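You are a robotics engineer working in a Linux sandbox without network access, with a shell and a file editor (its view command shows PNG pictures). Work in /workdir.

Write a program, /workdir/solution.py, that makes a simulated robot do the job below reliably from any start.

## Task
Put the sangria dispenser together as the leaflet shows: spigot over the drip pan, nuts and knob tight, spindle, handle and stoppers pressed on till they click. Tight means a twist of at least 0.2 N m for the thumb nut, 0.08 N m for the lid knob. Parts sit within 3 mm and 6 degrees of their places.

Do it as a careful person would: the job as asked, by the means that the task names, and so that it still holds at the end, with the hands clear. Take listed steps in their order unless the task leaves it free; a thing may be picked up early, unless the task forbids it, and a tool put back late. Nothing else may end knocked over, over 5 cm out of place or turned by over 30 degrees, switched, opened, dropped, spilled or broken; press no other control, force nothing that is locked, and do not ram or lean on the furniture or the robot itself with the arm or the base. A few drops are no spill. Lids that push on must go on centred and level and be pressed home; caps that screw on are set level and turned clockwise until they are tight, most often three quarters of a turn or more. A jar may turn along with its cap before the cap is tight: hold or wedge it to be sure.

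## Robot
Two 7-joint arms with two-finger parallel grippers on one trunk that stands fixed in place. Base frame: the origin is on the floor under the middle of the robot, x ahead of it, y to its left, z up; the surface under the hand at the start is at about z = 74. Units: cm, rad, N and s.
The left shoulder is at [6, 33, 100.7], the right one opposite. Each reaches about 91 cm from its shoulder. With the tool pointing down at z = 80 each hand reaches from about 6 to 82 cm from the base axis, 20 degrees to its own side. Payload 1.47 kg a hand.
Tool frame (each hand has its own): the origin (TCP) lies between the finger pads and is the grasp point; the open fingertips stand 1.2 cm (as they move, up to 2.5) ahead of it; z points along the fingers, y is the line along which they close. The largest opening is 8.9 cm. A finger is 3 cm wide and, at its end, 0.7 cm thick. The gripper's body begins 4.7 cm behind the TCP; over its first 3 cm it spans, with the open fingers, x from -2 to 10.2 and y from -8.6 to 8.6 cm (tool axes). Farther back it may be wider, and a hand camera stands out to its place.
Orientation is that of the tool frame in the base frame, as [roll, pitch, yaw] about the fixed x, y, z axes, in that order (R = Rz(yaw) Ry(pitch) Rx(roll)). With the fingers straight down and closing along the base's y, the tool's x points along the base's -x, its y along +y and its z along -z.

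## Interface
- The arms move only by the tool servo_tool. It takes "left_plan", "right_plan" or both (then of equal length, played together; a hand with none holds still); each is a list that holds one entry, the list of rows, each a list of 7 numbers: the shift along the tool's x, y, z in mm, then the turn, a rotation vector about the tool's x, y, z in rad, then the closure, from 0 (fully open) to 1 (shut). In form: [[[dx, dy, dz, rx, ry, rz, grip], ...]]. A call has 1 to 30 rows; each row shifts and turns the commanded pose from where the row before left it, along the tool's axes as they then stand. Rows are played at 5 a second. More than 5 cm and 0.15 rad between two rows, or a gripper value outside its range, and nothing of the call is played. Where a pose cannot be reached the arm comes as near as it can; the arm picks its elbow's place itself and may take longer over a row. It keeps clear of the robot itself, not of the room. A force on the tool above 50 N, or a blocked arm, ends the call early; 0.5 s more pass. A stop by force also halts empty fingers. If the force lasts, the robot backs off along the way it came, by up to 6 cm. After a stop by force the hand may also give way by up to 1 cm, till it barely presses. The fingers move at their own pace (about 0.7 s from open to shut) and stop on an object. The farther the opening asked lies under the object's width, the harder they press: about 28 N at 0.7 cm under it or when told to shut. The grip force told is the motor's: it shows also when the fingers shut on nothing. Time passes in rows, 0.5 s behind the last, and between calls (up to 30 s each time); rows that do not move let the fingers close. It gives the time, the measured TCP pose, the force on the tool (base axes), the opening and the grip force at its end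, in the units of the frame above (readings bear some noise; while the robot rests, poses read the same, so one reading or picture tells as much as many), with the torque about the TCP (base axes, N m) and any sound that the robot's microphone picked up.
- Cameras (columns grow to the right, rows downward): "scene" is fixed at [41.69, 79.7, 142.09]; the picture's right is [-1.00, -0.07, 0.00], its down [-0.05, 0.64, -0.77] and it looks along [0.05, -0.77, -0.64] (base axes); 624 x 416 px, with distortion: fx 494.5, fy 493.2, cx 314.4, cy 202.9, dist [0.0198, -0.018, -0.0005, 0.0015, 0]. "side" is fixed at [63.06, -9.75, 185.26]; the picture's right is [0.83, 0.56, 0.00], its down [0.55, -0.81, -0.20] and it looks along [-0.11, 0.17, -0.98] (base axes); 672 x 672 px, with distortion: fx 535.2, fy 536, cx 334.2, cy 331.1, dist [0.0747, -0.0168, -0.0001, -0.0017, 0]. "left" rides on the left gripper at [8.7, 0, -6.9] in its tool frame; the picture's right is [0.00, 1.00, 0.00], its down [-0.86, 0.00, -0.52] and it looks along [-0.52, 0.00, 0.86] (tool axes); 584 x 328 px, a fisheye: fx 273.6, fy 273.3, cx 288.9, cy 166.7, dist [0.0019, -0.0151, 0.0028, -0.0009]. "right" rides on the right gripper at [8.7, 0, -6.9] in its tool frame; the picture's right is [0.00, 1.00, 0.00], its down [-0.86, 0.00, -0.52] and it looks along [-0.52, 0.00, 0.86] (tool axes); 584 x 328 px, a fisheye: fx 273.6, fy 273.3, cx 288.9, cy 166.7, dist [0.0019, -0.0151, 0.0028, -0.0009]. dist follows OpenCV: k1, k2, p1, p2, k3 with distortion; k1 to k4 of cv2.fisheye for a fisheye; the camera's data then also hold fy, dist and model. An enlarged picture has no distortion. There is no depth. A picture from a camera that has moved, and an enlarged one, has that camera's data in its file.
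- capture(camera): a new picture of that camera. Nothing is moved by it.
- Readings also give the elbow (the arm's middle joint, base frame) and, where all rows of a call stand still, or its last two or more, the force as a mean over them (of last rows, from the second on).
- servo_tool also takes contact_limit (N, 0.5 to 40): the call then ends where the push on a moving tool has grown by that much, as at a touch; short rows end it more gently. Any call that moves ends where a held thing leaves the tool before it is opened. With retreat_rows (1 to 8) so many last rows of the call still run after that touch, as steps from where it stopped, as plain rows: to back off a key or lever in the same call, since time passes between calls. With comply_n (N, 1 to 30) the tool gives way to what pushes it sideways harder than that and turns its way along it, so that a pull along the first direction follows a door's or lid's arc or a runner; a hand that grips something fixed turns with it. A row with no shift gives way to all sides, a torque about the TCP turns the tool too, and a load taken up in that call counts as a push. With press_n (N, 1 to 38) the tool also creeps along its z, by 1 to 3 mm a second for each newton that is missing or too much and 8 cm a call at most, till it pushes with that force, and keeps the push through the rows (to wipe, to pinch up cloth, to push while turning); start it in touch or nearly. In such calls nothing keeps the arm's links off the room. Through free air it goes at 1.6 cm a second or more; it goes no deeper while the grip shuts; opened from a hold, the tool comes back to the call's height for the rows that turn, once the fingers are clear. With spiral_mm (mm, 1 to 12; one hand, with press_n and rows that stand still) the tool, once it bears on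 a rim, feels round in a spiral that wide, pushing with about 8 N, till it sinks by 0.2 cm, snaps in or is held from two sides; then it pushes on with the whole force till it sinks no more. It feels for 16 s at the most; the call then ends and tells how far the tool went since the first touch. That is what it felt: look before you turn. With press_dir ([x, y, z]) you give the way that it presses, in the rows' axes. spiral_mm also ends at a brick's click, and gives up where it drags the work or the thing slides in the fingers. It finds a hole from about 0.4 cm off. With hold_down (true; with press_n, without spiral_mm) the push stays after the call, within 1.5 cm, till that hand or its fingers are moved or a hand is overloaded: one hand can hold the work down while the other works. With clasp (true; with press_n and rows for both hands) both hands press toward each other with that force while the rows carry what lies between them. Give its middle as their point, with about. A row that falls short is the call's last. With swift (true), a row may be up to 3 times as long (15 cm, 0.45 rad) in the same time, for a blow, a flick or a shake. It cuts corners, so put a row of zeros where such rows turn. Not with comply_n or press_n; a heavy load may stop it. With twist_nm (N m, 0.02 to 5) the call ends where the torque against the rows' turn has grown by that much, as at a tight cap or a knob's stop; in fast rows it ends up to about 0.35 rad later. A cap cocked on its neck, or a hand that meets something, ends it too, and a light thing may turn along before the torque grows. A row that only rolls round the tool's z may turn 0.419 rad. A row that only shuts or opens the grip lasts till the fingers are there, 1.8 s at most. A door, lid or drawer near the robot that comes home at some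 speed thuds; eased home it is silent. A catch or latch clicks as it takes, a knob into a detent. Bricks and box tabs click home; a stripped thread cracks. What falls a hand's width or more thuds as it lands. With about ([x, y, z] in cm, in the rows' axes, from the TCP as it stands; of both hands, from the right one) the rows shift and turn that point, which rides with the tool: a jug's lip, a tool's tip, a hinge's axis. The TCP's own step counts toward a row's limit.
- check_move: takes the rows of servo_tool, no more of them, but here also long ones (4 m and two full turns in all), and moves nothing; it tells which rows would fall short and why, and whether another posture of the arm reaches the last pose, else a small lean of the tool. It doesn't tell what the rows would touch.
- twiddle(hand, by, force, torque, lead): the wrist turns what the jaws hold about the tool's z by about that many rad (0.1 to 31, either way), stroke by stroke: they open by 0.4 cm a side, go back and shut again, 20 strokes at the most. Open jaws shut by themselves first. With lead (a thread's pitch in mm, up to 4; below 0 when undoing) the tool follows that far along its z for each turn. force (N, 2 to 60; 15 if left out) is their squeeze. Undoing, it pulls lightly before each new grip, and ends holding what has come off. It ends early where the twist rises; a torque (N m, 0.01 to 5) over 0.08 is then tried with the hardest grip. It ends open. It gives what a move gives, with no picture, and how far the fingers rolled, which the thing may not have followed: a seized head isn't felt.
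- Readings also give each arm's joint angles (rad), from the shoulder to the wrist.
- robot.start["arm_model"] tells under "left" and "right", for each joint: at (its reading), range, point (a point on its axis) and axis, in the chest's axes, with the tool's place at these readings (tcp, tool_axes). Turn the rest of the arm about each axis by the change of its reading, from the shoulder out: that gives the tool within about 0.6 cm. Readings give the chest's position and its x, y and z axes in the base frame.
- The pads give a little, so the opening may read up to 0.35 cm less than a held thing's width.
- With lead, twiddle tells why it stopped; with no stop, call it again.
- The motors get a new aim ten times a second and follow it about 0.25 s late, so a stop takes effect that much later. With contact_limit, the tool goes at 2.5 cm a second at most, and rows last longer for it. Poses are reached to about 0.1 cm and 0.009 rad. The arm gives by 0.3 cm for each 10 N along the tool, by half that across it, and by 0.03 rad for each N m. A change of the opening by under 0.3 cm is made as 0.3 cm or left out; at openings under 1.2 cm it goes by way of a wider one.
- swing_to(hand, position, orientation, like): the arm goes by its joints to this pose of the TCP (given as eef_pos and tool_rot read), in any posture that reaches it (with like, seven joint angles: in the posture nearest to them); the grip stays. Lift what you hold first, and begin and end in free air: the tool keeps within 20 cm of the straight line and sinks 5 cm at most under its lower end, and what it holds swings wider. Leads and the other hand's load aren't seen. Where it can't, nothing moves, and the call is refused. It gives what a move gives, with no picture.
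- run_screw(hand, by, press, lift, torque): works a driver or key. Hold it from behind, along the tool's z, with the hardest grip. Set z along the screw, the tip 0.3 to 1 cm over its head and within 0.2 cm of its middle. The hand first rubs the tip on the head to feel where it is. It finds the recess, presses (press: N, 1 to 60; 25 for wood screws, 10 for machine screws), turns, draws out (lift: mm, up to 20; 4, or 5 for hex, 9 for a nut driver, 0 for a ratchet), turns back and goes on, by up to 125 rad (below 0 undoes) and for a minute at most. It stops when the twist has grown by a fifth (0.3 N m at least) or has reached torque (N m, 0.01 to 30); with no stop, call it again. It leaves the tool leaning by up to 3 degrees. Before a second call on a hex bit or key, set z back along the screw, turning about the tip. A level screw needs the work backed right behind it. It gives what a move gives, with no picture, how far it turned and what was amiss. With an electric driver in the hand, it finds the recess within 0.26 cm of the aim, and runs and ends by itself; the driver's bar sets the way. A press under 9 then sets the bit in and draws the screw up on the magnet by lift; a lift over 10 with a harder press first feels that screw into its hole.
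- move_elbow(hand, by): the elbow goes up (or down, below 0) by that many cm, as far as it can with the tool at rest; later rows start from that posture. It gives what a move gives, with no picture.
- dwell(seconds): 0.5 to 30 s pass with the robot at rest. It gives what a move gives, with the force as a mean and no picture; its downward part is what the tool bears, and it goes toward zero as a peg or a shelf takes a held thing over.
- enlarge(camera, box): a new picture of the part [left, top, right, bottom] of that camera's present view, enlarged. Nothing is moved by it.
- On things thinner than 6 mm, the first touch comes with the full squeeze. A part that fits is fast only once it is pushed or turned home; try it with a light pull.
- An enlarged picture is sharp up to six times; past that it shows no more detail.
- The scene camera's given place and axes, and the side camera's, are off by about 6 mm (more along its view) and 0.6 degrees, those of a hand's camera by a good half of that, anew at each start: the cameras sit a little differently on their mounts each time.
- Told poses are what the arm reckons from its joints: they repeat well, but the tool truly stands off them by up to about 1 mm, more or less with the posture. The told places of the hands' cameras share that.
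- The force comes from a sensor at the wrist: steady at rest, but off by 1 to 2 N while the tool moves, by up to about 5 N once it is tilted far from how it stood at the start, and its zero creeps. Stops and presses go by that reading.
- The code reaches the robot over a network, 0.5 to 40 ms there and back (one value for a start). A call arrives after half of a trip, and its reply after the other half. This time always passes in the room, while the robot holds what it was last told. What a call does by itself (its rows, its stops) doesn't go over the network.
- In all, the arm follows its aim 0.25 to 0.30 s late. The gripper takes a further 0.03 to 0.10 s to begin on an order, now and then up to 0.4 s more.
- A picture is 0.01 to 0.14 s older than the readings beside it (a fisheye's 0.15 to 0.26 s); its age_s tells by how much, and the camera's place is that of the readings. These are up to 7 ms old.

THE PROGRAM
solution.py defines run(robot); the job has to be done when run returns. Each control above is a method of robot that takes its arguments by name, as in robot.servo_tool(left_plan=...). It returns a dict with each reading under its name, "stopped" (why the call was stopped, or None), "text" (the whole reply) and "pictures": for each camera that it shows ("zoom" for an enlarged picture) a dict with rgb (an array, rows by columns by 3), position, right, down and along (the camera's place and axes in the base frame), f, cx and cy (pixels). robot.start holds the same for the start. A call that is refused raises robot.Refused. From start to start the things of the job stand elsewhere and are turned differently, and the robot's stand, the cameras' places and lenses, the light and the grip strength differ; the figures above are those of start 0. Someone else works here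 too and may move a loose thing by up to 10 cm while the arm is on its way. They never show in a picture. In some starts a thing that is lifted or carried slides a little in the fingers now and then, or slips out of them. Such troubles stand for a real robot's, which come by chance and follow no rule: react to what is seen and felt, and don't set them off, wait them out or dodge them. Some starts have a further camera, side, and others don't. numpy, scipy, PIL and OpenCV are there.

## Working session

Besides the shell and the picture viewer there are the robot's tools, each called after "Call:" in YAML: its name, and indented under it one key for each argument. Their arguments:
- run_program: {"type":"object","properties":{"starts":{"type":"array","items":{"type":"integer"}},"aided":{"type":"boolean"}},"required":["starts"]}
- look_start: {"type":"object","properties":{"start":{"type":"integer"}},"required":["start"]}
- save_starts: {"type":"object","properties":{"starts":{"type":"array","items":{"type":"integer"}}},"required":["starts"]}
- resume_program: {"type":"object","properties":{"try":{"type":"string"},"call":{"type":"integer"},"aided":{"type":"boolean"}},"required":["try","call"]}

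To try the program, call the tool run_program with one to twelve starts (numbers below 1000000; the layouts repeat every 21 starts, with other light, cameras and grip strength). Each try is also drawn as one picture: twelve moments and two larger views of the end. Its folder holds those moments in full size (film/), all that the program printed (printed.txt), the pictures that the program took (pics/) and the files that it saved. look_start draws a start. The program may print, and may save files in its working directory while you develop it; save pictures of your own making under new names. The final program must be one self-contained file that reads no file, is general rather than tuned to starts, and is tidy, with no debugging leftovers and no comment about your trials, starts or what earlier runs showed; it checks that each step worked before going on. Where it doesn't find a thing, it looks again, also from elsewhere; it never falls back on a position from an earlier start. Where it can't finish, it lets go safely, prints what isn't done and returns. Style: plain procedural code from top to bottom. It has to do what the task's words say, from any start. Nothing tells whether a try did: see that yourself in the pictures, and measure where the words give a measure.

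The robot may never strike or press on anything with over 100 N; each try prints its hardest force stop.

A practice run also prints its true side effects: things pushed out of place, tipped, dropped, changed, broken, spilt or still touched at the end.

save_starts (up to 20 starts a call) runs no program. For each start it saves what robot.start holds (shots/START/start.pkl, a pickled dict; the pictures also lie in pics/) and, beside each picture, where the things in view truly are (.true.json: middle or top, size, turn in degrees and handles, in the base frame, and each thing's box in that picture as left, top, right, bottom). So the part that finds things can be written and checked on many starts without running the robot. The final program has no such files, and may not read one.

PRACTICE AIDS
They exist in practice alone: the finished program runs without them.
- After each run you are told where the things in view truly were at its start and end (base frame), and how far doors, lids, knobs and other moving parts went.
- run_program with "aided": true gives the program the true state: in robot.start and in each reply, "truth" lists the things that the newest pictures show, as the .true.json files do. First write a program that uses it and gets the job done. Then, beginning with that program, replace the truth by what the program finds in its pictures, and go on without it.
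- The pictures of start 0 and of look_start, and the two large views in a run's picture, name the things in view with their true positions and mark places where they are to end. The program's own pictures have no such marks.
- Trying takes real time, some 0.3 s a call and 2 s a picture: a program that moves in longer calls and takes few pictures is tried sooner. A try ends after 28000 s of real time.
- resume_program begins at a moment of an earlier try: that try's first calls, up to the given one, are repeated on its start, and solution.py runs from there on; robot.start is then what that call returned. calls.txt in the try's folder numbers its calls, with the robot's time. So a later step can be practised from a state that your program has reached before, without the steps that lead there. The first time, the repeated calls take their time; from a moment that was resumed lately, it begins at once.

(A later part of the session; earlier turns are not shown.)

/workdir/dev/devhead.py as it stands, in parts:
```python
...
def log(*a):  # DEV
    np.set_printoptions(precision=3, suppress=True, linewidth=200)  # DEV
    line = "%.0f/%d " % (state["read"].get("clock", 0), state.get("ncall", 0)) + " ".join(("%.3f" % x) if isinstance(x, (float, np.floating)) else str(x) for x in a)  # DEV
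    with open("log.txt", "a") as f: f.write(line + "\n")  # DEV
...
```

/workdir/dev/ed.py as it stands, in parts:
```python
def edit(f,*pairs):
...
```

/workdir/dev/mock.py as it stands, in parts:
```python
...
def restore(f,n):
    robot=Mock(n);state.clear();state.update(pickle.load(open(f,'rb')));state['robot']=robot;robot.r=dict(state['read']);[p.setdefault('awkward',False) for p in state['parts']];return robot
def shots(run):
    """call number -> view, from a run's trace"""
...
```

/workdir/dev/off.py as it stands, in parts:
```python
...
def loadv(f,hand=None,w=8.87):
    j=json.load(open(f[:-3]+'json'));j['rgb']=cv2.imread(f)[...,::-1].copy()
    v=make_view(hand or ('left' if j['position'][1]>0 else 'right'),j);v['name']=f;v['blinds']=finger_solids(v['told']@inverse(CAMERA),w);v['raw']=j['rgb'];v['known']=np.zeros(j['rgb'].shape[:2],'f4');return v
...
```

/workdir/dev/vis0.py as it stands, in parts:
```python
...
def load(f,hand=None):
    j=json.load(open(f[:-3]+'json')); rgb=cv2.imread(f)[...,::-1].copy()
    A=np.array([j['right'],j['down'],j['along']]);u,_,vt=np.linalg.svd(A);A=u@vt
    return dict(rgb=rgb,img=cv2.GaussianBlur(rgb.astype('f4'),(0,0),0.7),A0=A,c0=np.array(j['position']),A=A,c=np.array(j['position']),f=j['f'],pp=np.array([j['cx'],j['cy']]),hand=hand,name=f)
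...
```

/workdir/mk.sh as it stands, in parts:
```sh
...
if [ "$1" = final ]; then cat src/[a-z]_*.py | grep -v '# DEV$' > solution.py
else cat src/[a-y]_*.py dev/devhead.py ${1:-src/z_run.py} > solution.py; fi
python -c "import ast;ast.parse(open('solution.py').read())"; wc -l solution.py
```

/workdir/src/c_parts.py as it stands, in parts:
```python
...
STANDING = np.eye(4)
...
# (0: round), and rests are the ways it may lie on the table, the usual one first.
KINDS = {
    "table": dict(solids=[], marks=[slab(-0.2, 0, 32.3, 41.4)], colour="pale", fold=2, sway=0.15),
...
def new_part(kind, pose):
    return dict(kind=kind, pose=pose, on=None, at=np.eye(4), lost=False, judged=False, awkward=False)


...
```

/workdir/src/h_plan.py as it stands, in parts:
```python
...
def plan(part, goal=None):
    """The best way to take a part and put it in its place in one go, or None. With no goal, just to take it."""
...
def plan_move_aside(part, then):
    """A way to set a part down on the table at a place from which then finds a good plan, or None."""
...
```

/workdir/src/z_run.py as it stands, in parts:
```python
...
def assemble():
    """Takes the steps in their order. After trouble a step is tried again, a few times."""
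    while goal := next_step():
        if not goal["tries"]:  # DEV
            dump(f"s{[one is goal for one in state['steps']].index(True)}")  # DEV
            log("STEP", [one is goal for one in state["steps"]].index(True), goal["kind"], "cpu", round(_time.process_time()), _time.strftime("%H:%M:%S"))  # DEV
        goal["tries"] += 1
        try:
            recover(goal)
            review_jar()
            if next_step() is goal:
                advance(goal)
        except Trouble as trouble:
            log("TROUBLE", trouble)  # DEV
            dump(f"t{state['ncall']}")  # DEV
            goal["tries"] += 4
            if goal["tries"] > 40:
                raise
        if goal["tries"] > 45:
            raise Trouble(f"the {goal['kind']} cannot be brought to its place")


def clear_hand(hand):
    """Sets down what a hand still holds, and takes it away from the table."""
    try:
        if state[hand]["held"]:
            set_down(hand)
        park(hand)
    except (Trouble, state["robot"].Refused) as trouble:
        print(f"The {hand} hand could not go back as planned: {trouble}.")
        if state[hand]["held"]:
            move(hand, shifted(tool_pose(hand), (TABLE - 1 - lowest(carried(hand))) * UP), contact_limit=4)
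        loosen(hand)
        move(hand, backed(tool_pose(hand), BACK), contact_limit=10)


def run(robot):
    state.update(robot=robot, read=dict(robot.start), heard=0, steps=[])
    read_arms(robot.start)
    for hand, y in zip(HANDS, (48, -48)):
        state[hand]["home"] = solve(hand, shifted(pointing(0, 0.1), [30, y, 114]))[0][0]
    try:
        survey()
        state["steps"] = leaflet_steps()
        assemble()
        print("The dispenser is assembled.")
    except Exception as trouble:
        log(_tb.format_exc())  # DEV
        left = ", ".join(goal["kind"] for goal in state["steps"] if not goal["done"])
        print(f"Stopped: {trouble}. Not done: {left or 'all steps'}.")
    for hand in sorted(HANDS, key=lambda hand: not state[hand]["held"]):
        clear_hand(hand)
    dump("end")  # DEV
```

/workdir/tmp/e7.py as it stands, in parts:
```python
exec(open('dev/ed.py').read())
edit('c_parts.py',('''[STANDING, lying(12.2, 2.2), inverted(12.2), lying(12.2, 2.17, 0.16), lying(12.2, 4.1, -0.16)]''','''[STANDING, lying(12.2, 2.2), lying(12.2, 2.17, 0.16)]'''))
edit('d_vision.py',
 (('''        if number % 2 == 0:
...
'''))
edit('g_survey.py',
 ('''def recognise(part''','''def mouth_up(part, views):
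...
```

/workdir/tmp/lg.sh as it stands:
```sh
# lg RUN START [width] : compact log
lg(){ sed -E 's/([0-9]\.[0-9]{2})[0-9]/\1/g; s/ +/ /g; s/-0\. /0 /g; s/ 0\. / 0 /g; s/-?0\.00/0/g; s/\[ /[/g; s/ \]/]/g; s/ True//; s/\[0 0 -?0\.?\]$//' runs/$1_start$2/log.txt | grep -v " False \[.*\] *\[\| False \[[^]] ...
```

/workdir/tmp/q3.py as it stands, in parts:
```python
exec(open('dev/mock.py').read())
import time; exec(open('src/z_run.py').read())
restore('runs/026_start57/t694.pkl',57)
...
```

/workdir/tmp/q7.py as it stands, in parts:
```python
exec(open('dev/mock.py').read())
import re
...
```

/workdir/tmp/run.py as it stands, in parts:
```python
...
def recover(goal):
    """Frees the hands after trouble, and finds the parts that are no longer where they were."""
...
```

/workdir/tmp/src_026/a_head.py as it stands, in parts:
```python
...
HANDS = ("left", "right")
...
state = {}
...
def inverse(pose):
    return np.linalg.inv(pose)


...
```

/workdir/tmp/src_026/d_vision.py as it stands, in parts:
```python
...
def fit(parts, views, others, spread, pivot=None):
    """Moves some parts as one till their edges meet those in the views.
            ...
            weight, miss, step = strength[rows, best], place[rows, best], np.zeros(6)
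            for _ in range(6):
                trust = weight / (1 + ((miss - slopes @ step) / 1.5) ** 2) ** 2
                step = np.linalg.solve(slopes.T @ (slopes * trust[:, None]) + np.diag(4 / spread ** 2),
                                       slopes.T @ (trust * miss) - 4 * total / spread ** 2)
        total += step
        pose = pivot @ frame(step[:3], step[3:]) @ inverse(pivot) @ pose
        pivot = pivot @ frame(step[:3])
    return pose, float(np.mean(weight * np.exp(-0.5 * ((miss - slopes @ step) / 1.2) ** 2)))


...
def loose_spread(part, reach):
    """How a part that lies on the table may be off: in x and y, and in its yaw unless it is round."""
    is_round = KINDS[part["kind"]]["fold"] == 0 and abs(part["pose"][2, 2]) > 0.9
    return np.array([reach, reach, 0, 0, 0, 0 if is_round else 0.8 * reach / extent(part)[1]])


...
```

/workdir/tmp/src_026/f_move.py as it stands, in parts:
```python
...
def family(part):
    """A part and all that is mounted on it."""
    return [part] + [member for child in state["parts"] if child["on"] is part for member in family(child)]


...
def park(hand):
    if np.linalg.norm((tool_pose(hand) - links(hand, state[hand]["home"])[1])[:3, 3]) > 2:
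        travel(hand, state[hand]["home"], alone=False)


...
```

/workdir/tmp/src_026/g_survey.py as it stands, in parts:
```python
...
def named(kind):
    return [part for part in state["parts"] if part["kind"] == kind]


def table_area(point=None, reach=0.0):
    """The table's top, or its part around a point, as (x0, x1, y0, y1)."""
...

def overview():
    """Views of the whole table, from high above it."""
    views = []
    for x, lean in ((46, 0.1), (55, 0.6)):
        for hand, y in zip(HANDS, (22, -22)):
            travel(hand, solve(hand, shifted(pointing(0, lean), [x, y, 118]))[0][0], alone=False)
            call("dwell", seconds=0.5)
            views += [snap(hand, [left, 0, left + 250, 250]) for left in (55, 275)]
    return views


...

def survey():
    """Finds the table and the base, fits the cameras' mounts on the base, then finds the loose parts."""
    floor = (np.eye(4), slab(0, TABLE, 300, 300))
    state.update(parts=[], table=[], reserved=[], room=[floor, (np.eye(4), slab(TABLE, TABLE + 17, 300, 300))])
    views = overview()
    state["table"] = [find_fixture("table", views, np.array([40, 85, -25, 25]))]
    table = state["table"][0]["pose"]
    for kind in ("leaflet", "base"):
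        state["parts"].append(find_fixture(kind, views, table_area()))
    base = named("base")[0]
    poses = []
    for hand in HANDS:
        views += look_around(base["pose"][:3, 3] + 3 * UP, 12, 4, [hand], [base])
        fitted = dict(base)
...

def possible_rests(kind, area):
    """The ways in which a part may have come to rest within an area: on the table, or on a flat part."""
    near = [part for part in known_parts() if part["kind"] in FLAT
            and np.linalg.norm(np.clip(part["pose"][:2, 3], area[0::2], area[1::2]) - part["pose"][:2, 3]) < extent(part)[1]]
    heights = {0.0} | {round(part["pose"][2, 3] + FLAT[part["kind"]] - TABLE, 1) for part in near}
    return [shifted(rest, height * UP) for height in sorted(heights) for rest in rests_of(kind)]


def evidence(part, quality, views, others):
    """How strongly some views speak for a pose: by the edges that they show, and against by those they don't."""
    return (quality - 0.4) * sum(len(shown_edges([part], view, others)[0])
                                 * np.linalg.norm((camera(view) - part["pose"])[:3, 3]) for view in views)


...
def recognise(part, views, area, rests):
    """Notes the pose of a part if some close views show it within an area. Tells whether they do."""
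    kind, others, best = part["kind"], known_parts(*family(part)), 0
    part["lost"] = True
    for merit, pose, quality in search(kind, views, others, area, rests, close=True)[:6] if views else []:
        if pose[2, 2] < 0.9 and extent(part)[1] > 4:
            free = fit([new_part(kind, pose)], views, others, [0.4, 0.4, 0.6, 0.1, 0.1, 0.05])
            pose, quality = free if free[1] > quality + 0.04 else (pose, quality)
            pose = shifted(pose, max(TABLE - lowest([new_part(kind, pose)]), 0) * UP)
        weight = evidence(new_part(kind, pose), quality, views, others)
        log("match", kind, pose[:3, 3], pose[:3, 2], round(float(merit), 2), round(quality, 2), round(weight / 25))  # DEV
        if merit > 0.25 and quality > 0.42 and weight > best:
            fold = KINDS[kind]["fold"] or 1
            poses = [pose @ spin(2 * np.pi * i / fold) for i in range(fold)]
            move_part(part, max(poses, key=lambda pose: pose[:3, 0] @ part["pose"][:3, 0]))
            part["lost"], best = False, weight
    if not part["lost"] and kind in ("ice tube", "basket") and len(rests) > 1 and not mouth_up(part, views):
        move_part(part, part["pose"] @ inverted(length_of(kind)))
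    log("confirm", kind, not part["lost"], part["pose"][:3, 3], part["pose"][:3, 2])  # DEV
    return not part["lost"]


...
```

```bash
cd /workdir && . tmp/lg.sh; grep -l "confirm base" runs/02*_start*/log.txt; lg 025 43 200 | grep -B14 -A3 "confirm base" | cut -c1-170; grep -h "TROUBLE" runs/02[356]_start*/log.txt | cut -d' ' -f3- | sort | uniq -c | sort -rn
```

```text
runs/020_start18/log.txt
runs/025_start43/log.txt
runs/025_start44/log.txt
1201/752 refit nut 0.60 [-0.04 0.04 0] 
1208/756 take nut right False 2.81 2.75 [0.01 0.02 -0.05]
1213/761 refit nut 0.61 [-0.11 -0.08 -0.07] 
1213/761 slid [-0.04 0.03 0.06] sight [-0.57 -0.39 -0.71]
1213/762 TROUBLE the base is not where it was
1218/766 refit nut 0.63 [-0.08 -0.14 -0.17] 
1218/766 slid [0.06 -0.08 0.06] sight [-0.47 -0.49 -0.72]
[-0.05 0 0.11]
1235/780 search base 0 [([54.6, 5.3, 74.0], np.float64(1.0), 0.3, 0.43), ([53.3, 5.3, 74.0], np.float64(1.0), 0.21, 0.31), ([54.6, 3.9, 74.0], np.float64(1.0), 0.2, 0.28)
1253/790 match base [54.56 5.42 74.] [0 0 1.] 0.33 0.56 532
1253/790 match base [54.56 5.42 74.] [0 0 1.] 0.25 0.56 530
1253/790 match base [53.57 5.71 74.] [0 0 1.] 0.23 0.40 15
1253/790 match base [54.58 5.42 74.] [0 0 1.] 0.23 0.40 5
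1253/790 match base [54.57 5.43 74.] [0. 0 1.] 0.22 0.40 5
1253/790 confirm base [54.56 5.42 74.] [0 0 1.]
1266/797 refit base 0.63 [0.07 -0.14 0] 
1266/797 refit leg 0.79 [0 0 0.06] [0. 0 0.]
1266/797 check leg 0.79 0.06 0
     16 the nut does not get tight
      8 there is no way to bring the spindle to its place
      8 there is no way to bring the leg to its place
      8 the nut is not where it was
      8 the leg is not to be found
      7 the ice tube is not to be found
      6 the nut slipped out of the fingers
      5 the spindle does not go into its place
      5 the fingers missed the nut
      3 the nut is not to be found
      3 the jar slipped out of the fingers
      2 the spindle slipped out of the fingers
      2 the shelf slipped out of the fingers
      2 the nut does not go into its place
      2 the lid slipped out of the fingers
      2 the leg slipped out of the fingers
      2 the leg is not seen in its place
      2 the left arm fell short
      2 the ice tube slipped out of the fingers
      2 the fingers missed the pan
      2 the fingers missed the grate
      2 the base is not where it was
      1 the right arm fell short
      1 the pan is not seen in its place
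      1 the lid is not where it was
      1 the jar is not where it was
      1 the grate slipped out of the fingers
      1 the grate does not go into its place
      1 the fingers missed the shelf
      1 the fingers missed the lid
      1 the fingers missed the knob
      1 the fingers missed the blue stopper
      1 a swing was stopped: stopped (right hand): the held thing left the tool; the commanded pose is now the measured one
```

```bash
cd /workdir && grep -E "^1213/76[12]" runs/025_start43/log.txt | cut -c1-120; python - <<'E'
import pickle,numpy as np,glob
for f in ['s9','t762','s10']:
    try: s=pickle.load(open(f'/workdir/runs/025_start43/{f}.pkl','rb'))
    except Exception as e: print(e); continue
    b=[p for p in s['parts'] if p['kind']=='base'][0]; print(f,b['pose'][:3,3].round(2),np.arctan2(b['pose'][1,0],b['pose'][0,0]).round(3))
E
grep -h "refit base" runs/02[56]_start*/log.txt | awk '{print $4}' | sort -n | head -20 | tr '\n' ' '; echo; grep -h "refit jar" runs/02[56]_start*/log.txt | awk '{print $4}' | sort -n | head -20 | tr '\n' ' '; echo;  grep -h "refit lid" runs/02[56]_start*/log.txt | awk '{print $4}' | sort -n | head -10 | tr '\n' ' '; echo; grep -h "refit pan" runs/02[56]_start*/log.txt | awk '{print $4}' | sort -n | head -10 | tr '\n' ' '; grep -h "swing was stopped" runs/02[356]_start*/log.txt;  grep -l "swing was stopped" runs/02[356]_start*/log.txt
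```

```text
1213/761 refit nut 0.610 True [-0.116 -0.08  -0.079] [-0.  0. -0.]
1213/761 refit nut 0.690 False [-0.026 -0.066 -0.041] [-0.034 -0.003 -0.002]
1213/761 slid [-0.044  0.037  0.062] sight [-0.572 -0.396 -0.718]
1213/762 refit base 0.210 False [-0.623 -0.237 -0.   ] [-0.   -0.    0.01]
1213/762 TROUBLE the base is not where it was
s9 [54.47  5.28 74.  ] -3.116
t762 [52.54  5.89 74.  ] -3.082
s10 [54.63  5.4  74.  ] -3.113
0.170 0.210 0.450 0.450 0.470 0.480 0.550 0.560 0.570 0.590 0.590 0.590 0.590 0.590 0.600 0.600 0.610 0.610 0.610 0.620 
0.250 0.250 0.300 0.300 0.300 0.310 0.320 0.320 0.330 0.330 0.340 0.340 0.340 0.350 0.350 0.360 0.360 0.380 0.390 0.400 
0.100 0.110 0.430 0.450 0.470 0.470 0.480 0.480 0.540 0.550 
0.570 0.580 0.580 0.580 0.590 0.590 0.600 0.600 0.600 0.600 1473/970 TROUBLE a swing was stopped: stopped (right hand): the held thing left the tool; the commanded pose is now the measured one
runs/025_start49/log.txt
```

```bash
cd /workdir && . tmp/lg.sh; lg 025 43 150 | sed -n '/STEP 9 /,/base is not/p' | grep -v " match \| search \|stroke" | cut -d' ' -f2- | head -50; grep "refit jar 0.[23]" runs/02[56]_start*/log.txt | cut -c6-90 | sed -E 's/ +/ /g' | awk -F: '{c[$1]++; if (c[$1]<3) print}'
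```

```text
STEP 9 nut cpu 174 17:26:26
JOB nut -> None left cost 2.21 tilt 0 lean 0.35 [49.78 17.47 74.] [53.06 24.16 74.]
refit nut 0.53 [-0.04 0.03 0] 
take nut left False 2.74 2.75 [0.02 0.07 0]
refit nut 0.70 [-0.14 0.11 -0.04] 
slid [0 0.06 0.06] sight [-0.84 0.19 -0.50]
-0.01 0.06]
refit nut 0.54 [0.04 -0.04 0] 
JOB nut -> base left cost 0.53 tilt 0 lean 0 [53.10 24.12 74.] [51.45 11.80 86.7]
refit nut 0.56 [0 0.01 0] 
take nut left False 2.74 2.75 [0 0.04 0]
refit nut 0.68 [-0.15 0.18 -0.16] [0 0. -0.]
slid [0.02 0.09 0.05] sight [-0.61 0.29 -0.72]
refit base 0.83 [0.18 0.07 0] 
0.03 1.07]
STEP 10 grate cpu 179 17:31:35
JOB grate -> pan left cost 1.04 tilt 0 lean 0 [55.46 -11.29 74.] [44.52 -11.72 74.4]
confirm pan [44.62 -11.88 74.] [0 0 1.]
refit grate 0.82 [0.13 0 0] 
take grate left False 4.79 4.80 [0 -0.01 -0.07]
refit grate 0.89 [0.11 0.07 -0.05] [0 0. -0.]
slid [0.27 0 0.20] sight [0.06 0.66 -0.74]
refit pan 0.73 [0.04 0.13 0] 
-0.05 1.43][-0.01 -0.15 1.41][0.03 0.13 1.41][0.14 -0.03 1.42][-0.12 0.02 1.42][0.14 -0.28 0.51]
refit pan 0.69 [-0.01 -0.21 0] 
refit grate 0.94 [-0.05 -0.06 -0.05] 
check grate 0.94 -0.05 0
STEP 11 pan cpu 181 17:33:08
JOB pan -> base right cost 1.85 tilt 0 lean 0 [44.65 -11.96 74.] [46.58 5.16 75.3]
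refit pan 0.77 [-0.14 -0.08 0] [0 0. 0]
refit grate 0.95 [0 0 0] 
caught [0.12 -0.11 -0.69]
caught [0.02 0.08 -0.62]
caught [0.11 -0.07 -0.67]
caught [0.05 0.17 -0.69]
caught [0.07 -0.28 -0.76]
caught [0.07 0.28 -0.78]
caught [0.12 -0.39 -0.76]
take pan right False 4.75 3.85 [0.12 -0.39 -0.76]
TROUBLE the fingers missed the pan
confirm pan [44.91 -11.99 74.] [0 0 1.]
refit pan 0.70 [-0.11 0 0] 
refit grate 0.96 [-0.05 -0.08 0] 
check grate 0.96 0 0
JOB pan -> base right cost 1.85 tilt 0 lean 0 [44.79 -11.99 74.] [46.58 5.16 75.3]
refit pan 0.81 [0.02 -0.06 0] 
refit grate 0.95 [0 0 0] 
take pan right False 3.91 3.85 [0.02 0.03 -0.08]
refit pan 0.63 [0.40 0.07 -0.31] 
slid [0.06 0.14 -0.07] sight [0.79 -0.18 -0.58]
025_start45/log.txt:1174/750 refit jar 0.300 False [-0.009 -0.005 0. ] [-0. 0. -0
025_start45/log.txt:1226/801 refit jar 0.320 True [0.04 0.025 0. ] [-0. 0. -0.]
026_start52/log.txt:1070/662 refit jar 0.360 False [-0.337 0.111 -2.688] [-0. 0. -0
026_start52/log.txt:1127/706 refit jar 0.340 True [-0.001 -0. 0. ] [ 0. -0. -0.
026_start55/log.txt:1761/1157 refit jar 0.340 True [ 0.021 0.116 -0. ] [-0. 0. 
026_start56/log.txt:1000/619 refit jar 0.250 False [ 0.263 -0.122 -0. ] [0. 0. 
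026_start56/log.txt:1000/619 refit jar 0.250 False [0.32 0.263 0. ] [-0. -0. 
026_start59/log.txt:1114/669 refit jar 0.390 False [-0.075 0.112 -2.645] [-0. 0. 0
026_start60/log.txt:1132/715 refit jar 0.360 True [-0.082 -0.044 0. ] [-0. -0. -0.
```

```bash
cd /workdir && . tmp/lg.sh; lg 025 43 130 | sed -n '/STEP 8 /,/base is not/p' | grep -v " match \| search " | tail -32 | cut -d' ' -f2-; grep -n "truly\|base middle" runs/025_start43/printed.txt | head -2 | cut -c1-200
```

```text
JOB lid -> None right cost 1.32 tilt 0 lean 0.25 [79.42 -14.16 74.] [43.34 -17.55 74.]
refit lid 0.91 [0.09 0.01 0] 
take lid right False 0.76 0.80 [0.06 -0.08 -0.07]
refit lid 0.87 [0.05 -0.03 -0.09] [0. 0 0.]
slid [0.03 -0.01 -0.21] sight [-0.01 0.49 -0.87]
0.02 -0.23]
refit lid 0.91 [-0.04 0.03 0] 
JOB knob -> lid left cost 0.47 tilt 0 lean 0 [55.89 44.70 74.] [43.30 -17.51 75.8]
refit knob 0.51 [-0.13 0.08 0] [0 0. -0.]
take knob left False 3.19 3.15 [-0.02 -0.04 0]
refit knob 0.62 [0.05 0.12 -0.07] [0 0. -0.]
slid [0.08 0.06 -0.01] sight [-0.35 0.55 -0.74]
refit lid 0.75 [0.16 -0.01 0] 
-0.11 0.33]
stroke 2.69 False 2.69 [0.01 0 0.20] [-1.9 0 12.4] [0.47 -0.14 -0.01] 3.19
stroke 5.09 False 7.78 [0.08 -0.21 -0.05] [0.7 -1.8 11.4] [0.27 -0.13 -0.02] 3.15
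stroke 5.10 False 12.89 [0.02 -0.19 -0.12] [-2. 0 12.] [0.43 -0.1 -0.01] 3.15
stroke 3.61 False 16.50 [-0.08 -0.42 -0.10] [-4.4 -2.5 14.3] [0.42 0.1 -0.02] 3.15
stroke 2.29 18.80 [0.19 -0.31 -0.06] [-1.2 -2. 1.5] [0.32 -0.12 -0.05] 3.15
stroke 0.32 19.12 [0.08 -0.29 -0.03] [-1.1 -2.3 1.3] [0.26 -0.11 -0.03] 3.15
STEP 20 lid cpu 243 18:01:02
JOB lid -> jar left cost 0.57 tilt 0 lean 0.08 [43.59 -18.39 74.] [58.35 5.39 101.1]
refit lid 0.84 [0.21 -0.22 0] 
refit knob 0.67 [0 0.05 0] [0. 0 0.]
take lid left False 3.19 3.15 [-0.03 0.01 -0.06]
refit lid 0.77 [0.04 0.09 -0.04] 
slid [0.04 0.07 -0.03] sight [-0.48 0.26 -0.83]
refit jar 0.86 [0 0.08 0] [0 0 0.02]
-0.03 0]
refit jar 0.79 [0 -0.02 0] [0 0 0.01]
refit lid 0.80 [0 0 -0.02] 
check lid 0.80 -0.02 0
```

```bash
cd /workdir && export OMP_NUM_THREADS=1 OPENBLAS_NUM_THREADS=1; sed -n 1,32p src/c_parts.py; python - <<'E'
exec(open('dev/ed.py').read())
edit('c_parts.py',
('KINDS = {','FAINT = {"knob": 0.8, "jar": 0.88, "nut": 0.9, "spindle": 0.9}  # how well their edges show, against those of other parts\nKINDS = {'))
edit('d_vision.py',
('''    return pose, float(np.mean(weight * np.exp(-0.5 * ((miss - slopes @ step) / 1.2) ** 2)))''',
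'''    return pose, float(np.mean(weight * np.exp(-0.5 * ((miss - slopes @ step) / 1.2) ** 2))) / FAINT.get(parts[0]["kind"], 1)'''))
edit('g_survey.py',
('''def overview():
    """Views of the whole table, from high above it."""
    views = []
    for x, lean in ((46, 0.1), (55, 0.6)):
        for hand, y in zip(HANDS, (22, -22)):
''','''def overview(aside=0):
    """Views of the whole table, from high above it."""
    views = []
    for x, lean in ((46, 0.1), (55, 0.6)):
        for hand, y in zip(HANDS, (22 + aside, -22 + aside)):
'''),
('''def survey():
    """Finds the table and the base, fits the cameras' mounts on the base, then finds the loose parts."""
''','''def survey(aside):
    """Finds the table and the base, fits the cameras' mounts on the base, then finds the loose parts."""
'''),
('''    views = overview()
    state["table"]''','''    views = overview(aside)
    state["table"]'''),
('''        weight = evidence(new_part(kind, pose), quality, views, others)
''','''        if len(family(part)) > 1:
            members = [new_part(member["kind"], pose @ inverse(part["pose"]) @ member["pose"]) for member in family(part)]
            whole, better = fit(members, views, others, loose_spread(part, 0.3))
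            if better > quality > 0:
                pose, quality, merit = whole, better, merit * better / quality
        weight = evidence(new_part(kind, pose), quality, views, others)
'''),
('''def possible_rests(''','''def find_parts():
    """Surveys the table, and again from elsewhere if something is not found."""
    for aside in (0, 7):
        try:
            return survey(aside)
        except Trouble as trouble:
            print(f"Looking again: {trouble}.")
    return survey(-7)


def possible_rests('''))
edit('z_run.py',('        survey()\n','        find_parts()\n'),
('''        except Trouble as trouble:
            log("TROUBLE"''','''        except (Trouble, state["robot"].Refused) as trouble:
            log("TROUBLE"'''))
E
grep -n "survey(" src/*.py dev/*.py tmp/p2.py | head
```

```text
# ---------------------------------------------------------------- the parts' shapes

def disc(low, high, radius, hole=0.0, x=0.0, y=0.0, flare=0.0):
    """An upright cylinder, with a hole along its axis or widening upward by flare."""
    return [x, y, low, high, radius, radius, radius, hole, flare]


def slab(low, high, half_x, half_y, corner=0.0, hole=0.0, x=0.0, y=0.0):
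    return [x, y, low, high, half_x, half_y, corner, hole, 0.0]


def lying(length, height, slope=0.0):
    """The rest of a part on its side: its origin at a height, its axis rising by slope."""
    return frame((-length / 2, 0, height), (0, np.pi / 2 - slope, 0))


def inverted(height):
    return frame((0, 0, height), (0, np.pi, 0))


STANDING = np.eye(4)
CORNERS = [(6.6, 6.6), (6.6, -6.6), (-6.6, 6.6), (-6.6, -6.6)]
STAND_X = -3.75
SPIGOT_X = 10.5
FLAT = dict(base=1.8, shelf=1.4, lid=1.8)  # the heights of the tops on which a dropped part may stay
TUBE_RESTS = [STANDING, lying(12.2, 2.2), lying(12.2, 2.17, 0.16)]
STOPPER_RESTS = [STANDING, lying(1.88, 1.56, 0.49), lying(1.88, 2.2), inverted(1.88)]

# Each kind has its origin at the middle of its underside. solids are opaque and show their edges,
# marks only show their top edges, and bulk is only kept clear of. fold is its symmetry about z
src/g_survey.py:40:def survey(aside):
src/g_survey.py:78:            return survey(aside)
src/g_survey.py:81:    return survey(-7)
dev/e3.py:10:        survey()
```

```bash
cd /workdir && export OMP_NUM_THREADS=1 OPENBLAS_NUM_THREADS=1; python - <<'E'
exec(open('dev/ed.py').read())
L='FAINT = {"knob": 0.8, "jar": 0.88, "nut": 0.9, "spindle": 0.9}  # how well their edges show, against those of other parts\n'
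edit('c_parts.py',(L,''),('TUBE_RESTS = [','FAINT = dict(knob=0.8, jar=0.88, nut=0.9, spindle=0.9)  # how well their edges show, against other parts\'\nTUBE_RESTS = ['))
edit('g_survey.py',('''            print(f"Looking again: {trouble}.")
''','''            print(f"Looking again: {trouble}.")
            for hand in HANDS:
                state[hand]["mount"] = np.zeros(6)
                park(hand)
'''))
E
cat > dev/e10.py <<'E'


_assemble = assemble


def assemble():
    """Some starts first try the askew grasps on the spindle and the handle."""
    global grasps, askew_grasps
    seed = int(abs(state["left"]["lens"]["f"]) * 1000)
    rng = np.random.default_rng(seed)
    if seed % 2:
        plain, every = grasps, askew_grasps
        for kind in ("spindle", "handle"):
            part = named(kind)[0]
            part["awkward"] = True
            k = rng.integers(12)
            grasps = lambda p: []
            askew_grasps = lambda p: [o for o in every(p) if int(round(o["heading"] / (np.pi / 12))) % 12 == k]
            try:
                job = plan(part) and plan_move_aside(part, lambda: dict(cost=0))
                grasps, askew_grasps = plain, every
                if job:
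                    tool = part["pose"] @ job["pose"]
                    log("ASKEW", kind, "cos to axis", abs(tool[:3, 1] @ part["pose"][:3, 2]), job["width"])
                    carry_out(job)
                    log("ASKEW ok")
            except Trouble as trouble:
                log("ASKEW trouble", trouble)
                recover(state["steps"][0])
            grasps, askew_grasps = plain, every
            part["awkward"] = False
    _assemble()
E
cat src/z_run.py dev/e10.py > tmp/run.py; ./mk.sh tmp/run.py; cat > tmp/q8.py <<'E'
exec(open('dev/mock.py').read())
exec(open('src/z_run.py').read())
restore('runs/026_start57/s0.pkl',57)
VERBOSE=True
def carry_out(job): print('carry',job['hand'],job['cost'],job['goal']['at'][:3,3])
def assemble(): pass
exec(open('dev/e10.py').read().replace('seed % 2','1'))
assemble()
# family recognise
restore('runs/025_start43/t762.pkl',43); sh=shots('runs/025_start43'); base=named('base')[0]
views=[loadv(*sh[k]) for k in [k for k in sorted(sh) if k<=790][-3:]]
recognise(base,views,table_area(np.array([54.6,5.3]),4),[STANDING])
E
python tmp/q8.py; rm -rf tmp/src_029; cp -r src tmp/src_029
```

```text
2285 solution.py
ASKEW handle cos to axis 0.9528643803342504 4.5
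carry right 3.9917174827802193 [ 34.102 -16.198  74.88 ]
ASKEW ok
match base [54.571  5.417 74.   ] [-0.  0.  1.] 0.47 0.79 1200
match base [54.571  5.417 74.   ] [-0. -0.  1.] 0.39 0.79 1201
match base [54.571  5.417 74.   ] [-0.  0.  1.] 0.36 0.79 1202
match base [54.581  5.429 74.   ] [0. 0. 1.] 0.23 0.4 5
match base [54.578  5.43  74.   ] [-0. -0.  1.] 0.22 0.4 2
confirm base True [54.571  5.417 74.   ] [-0.  0.  1.]
```

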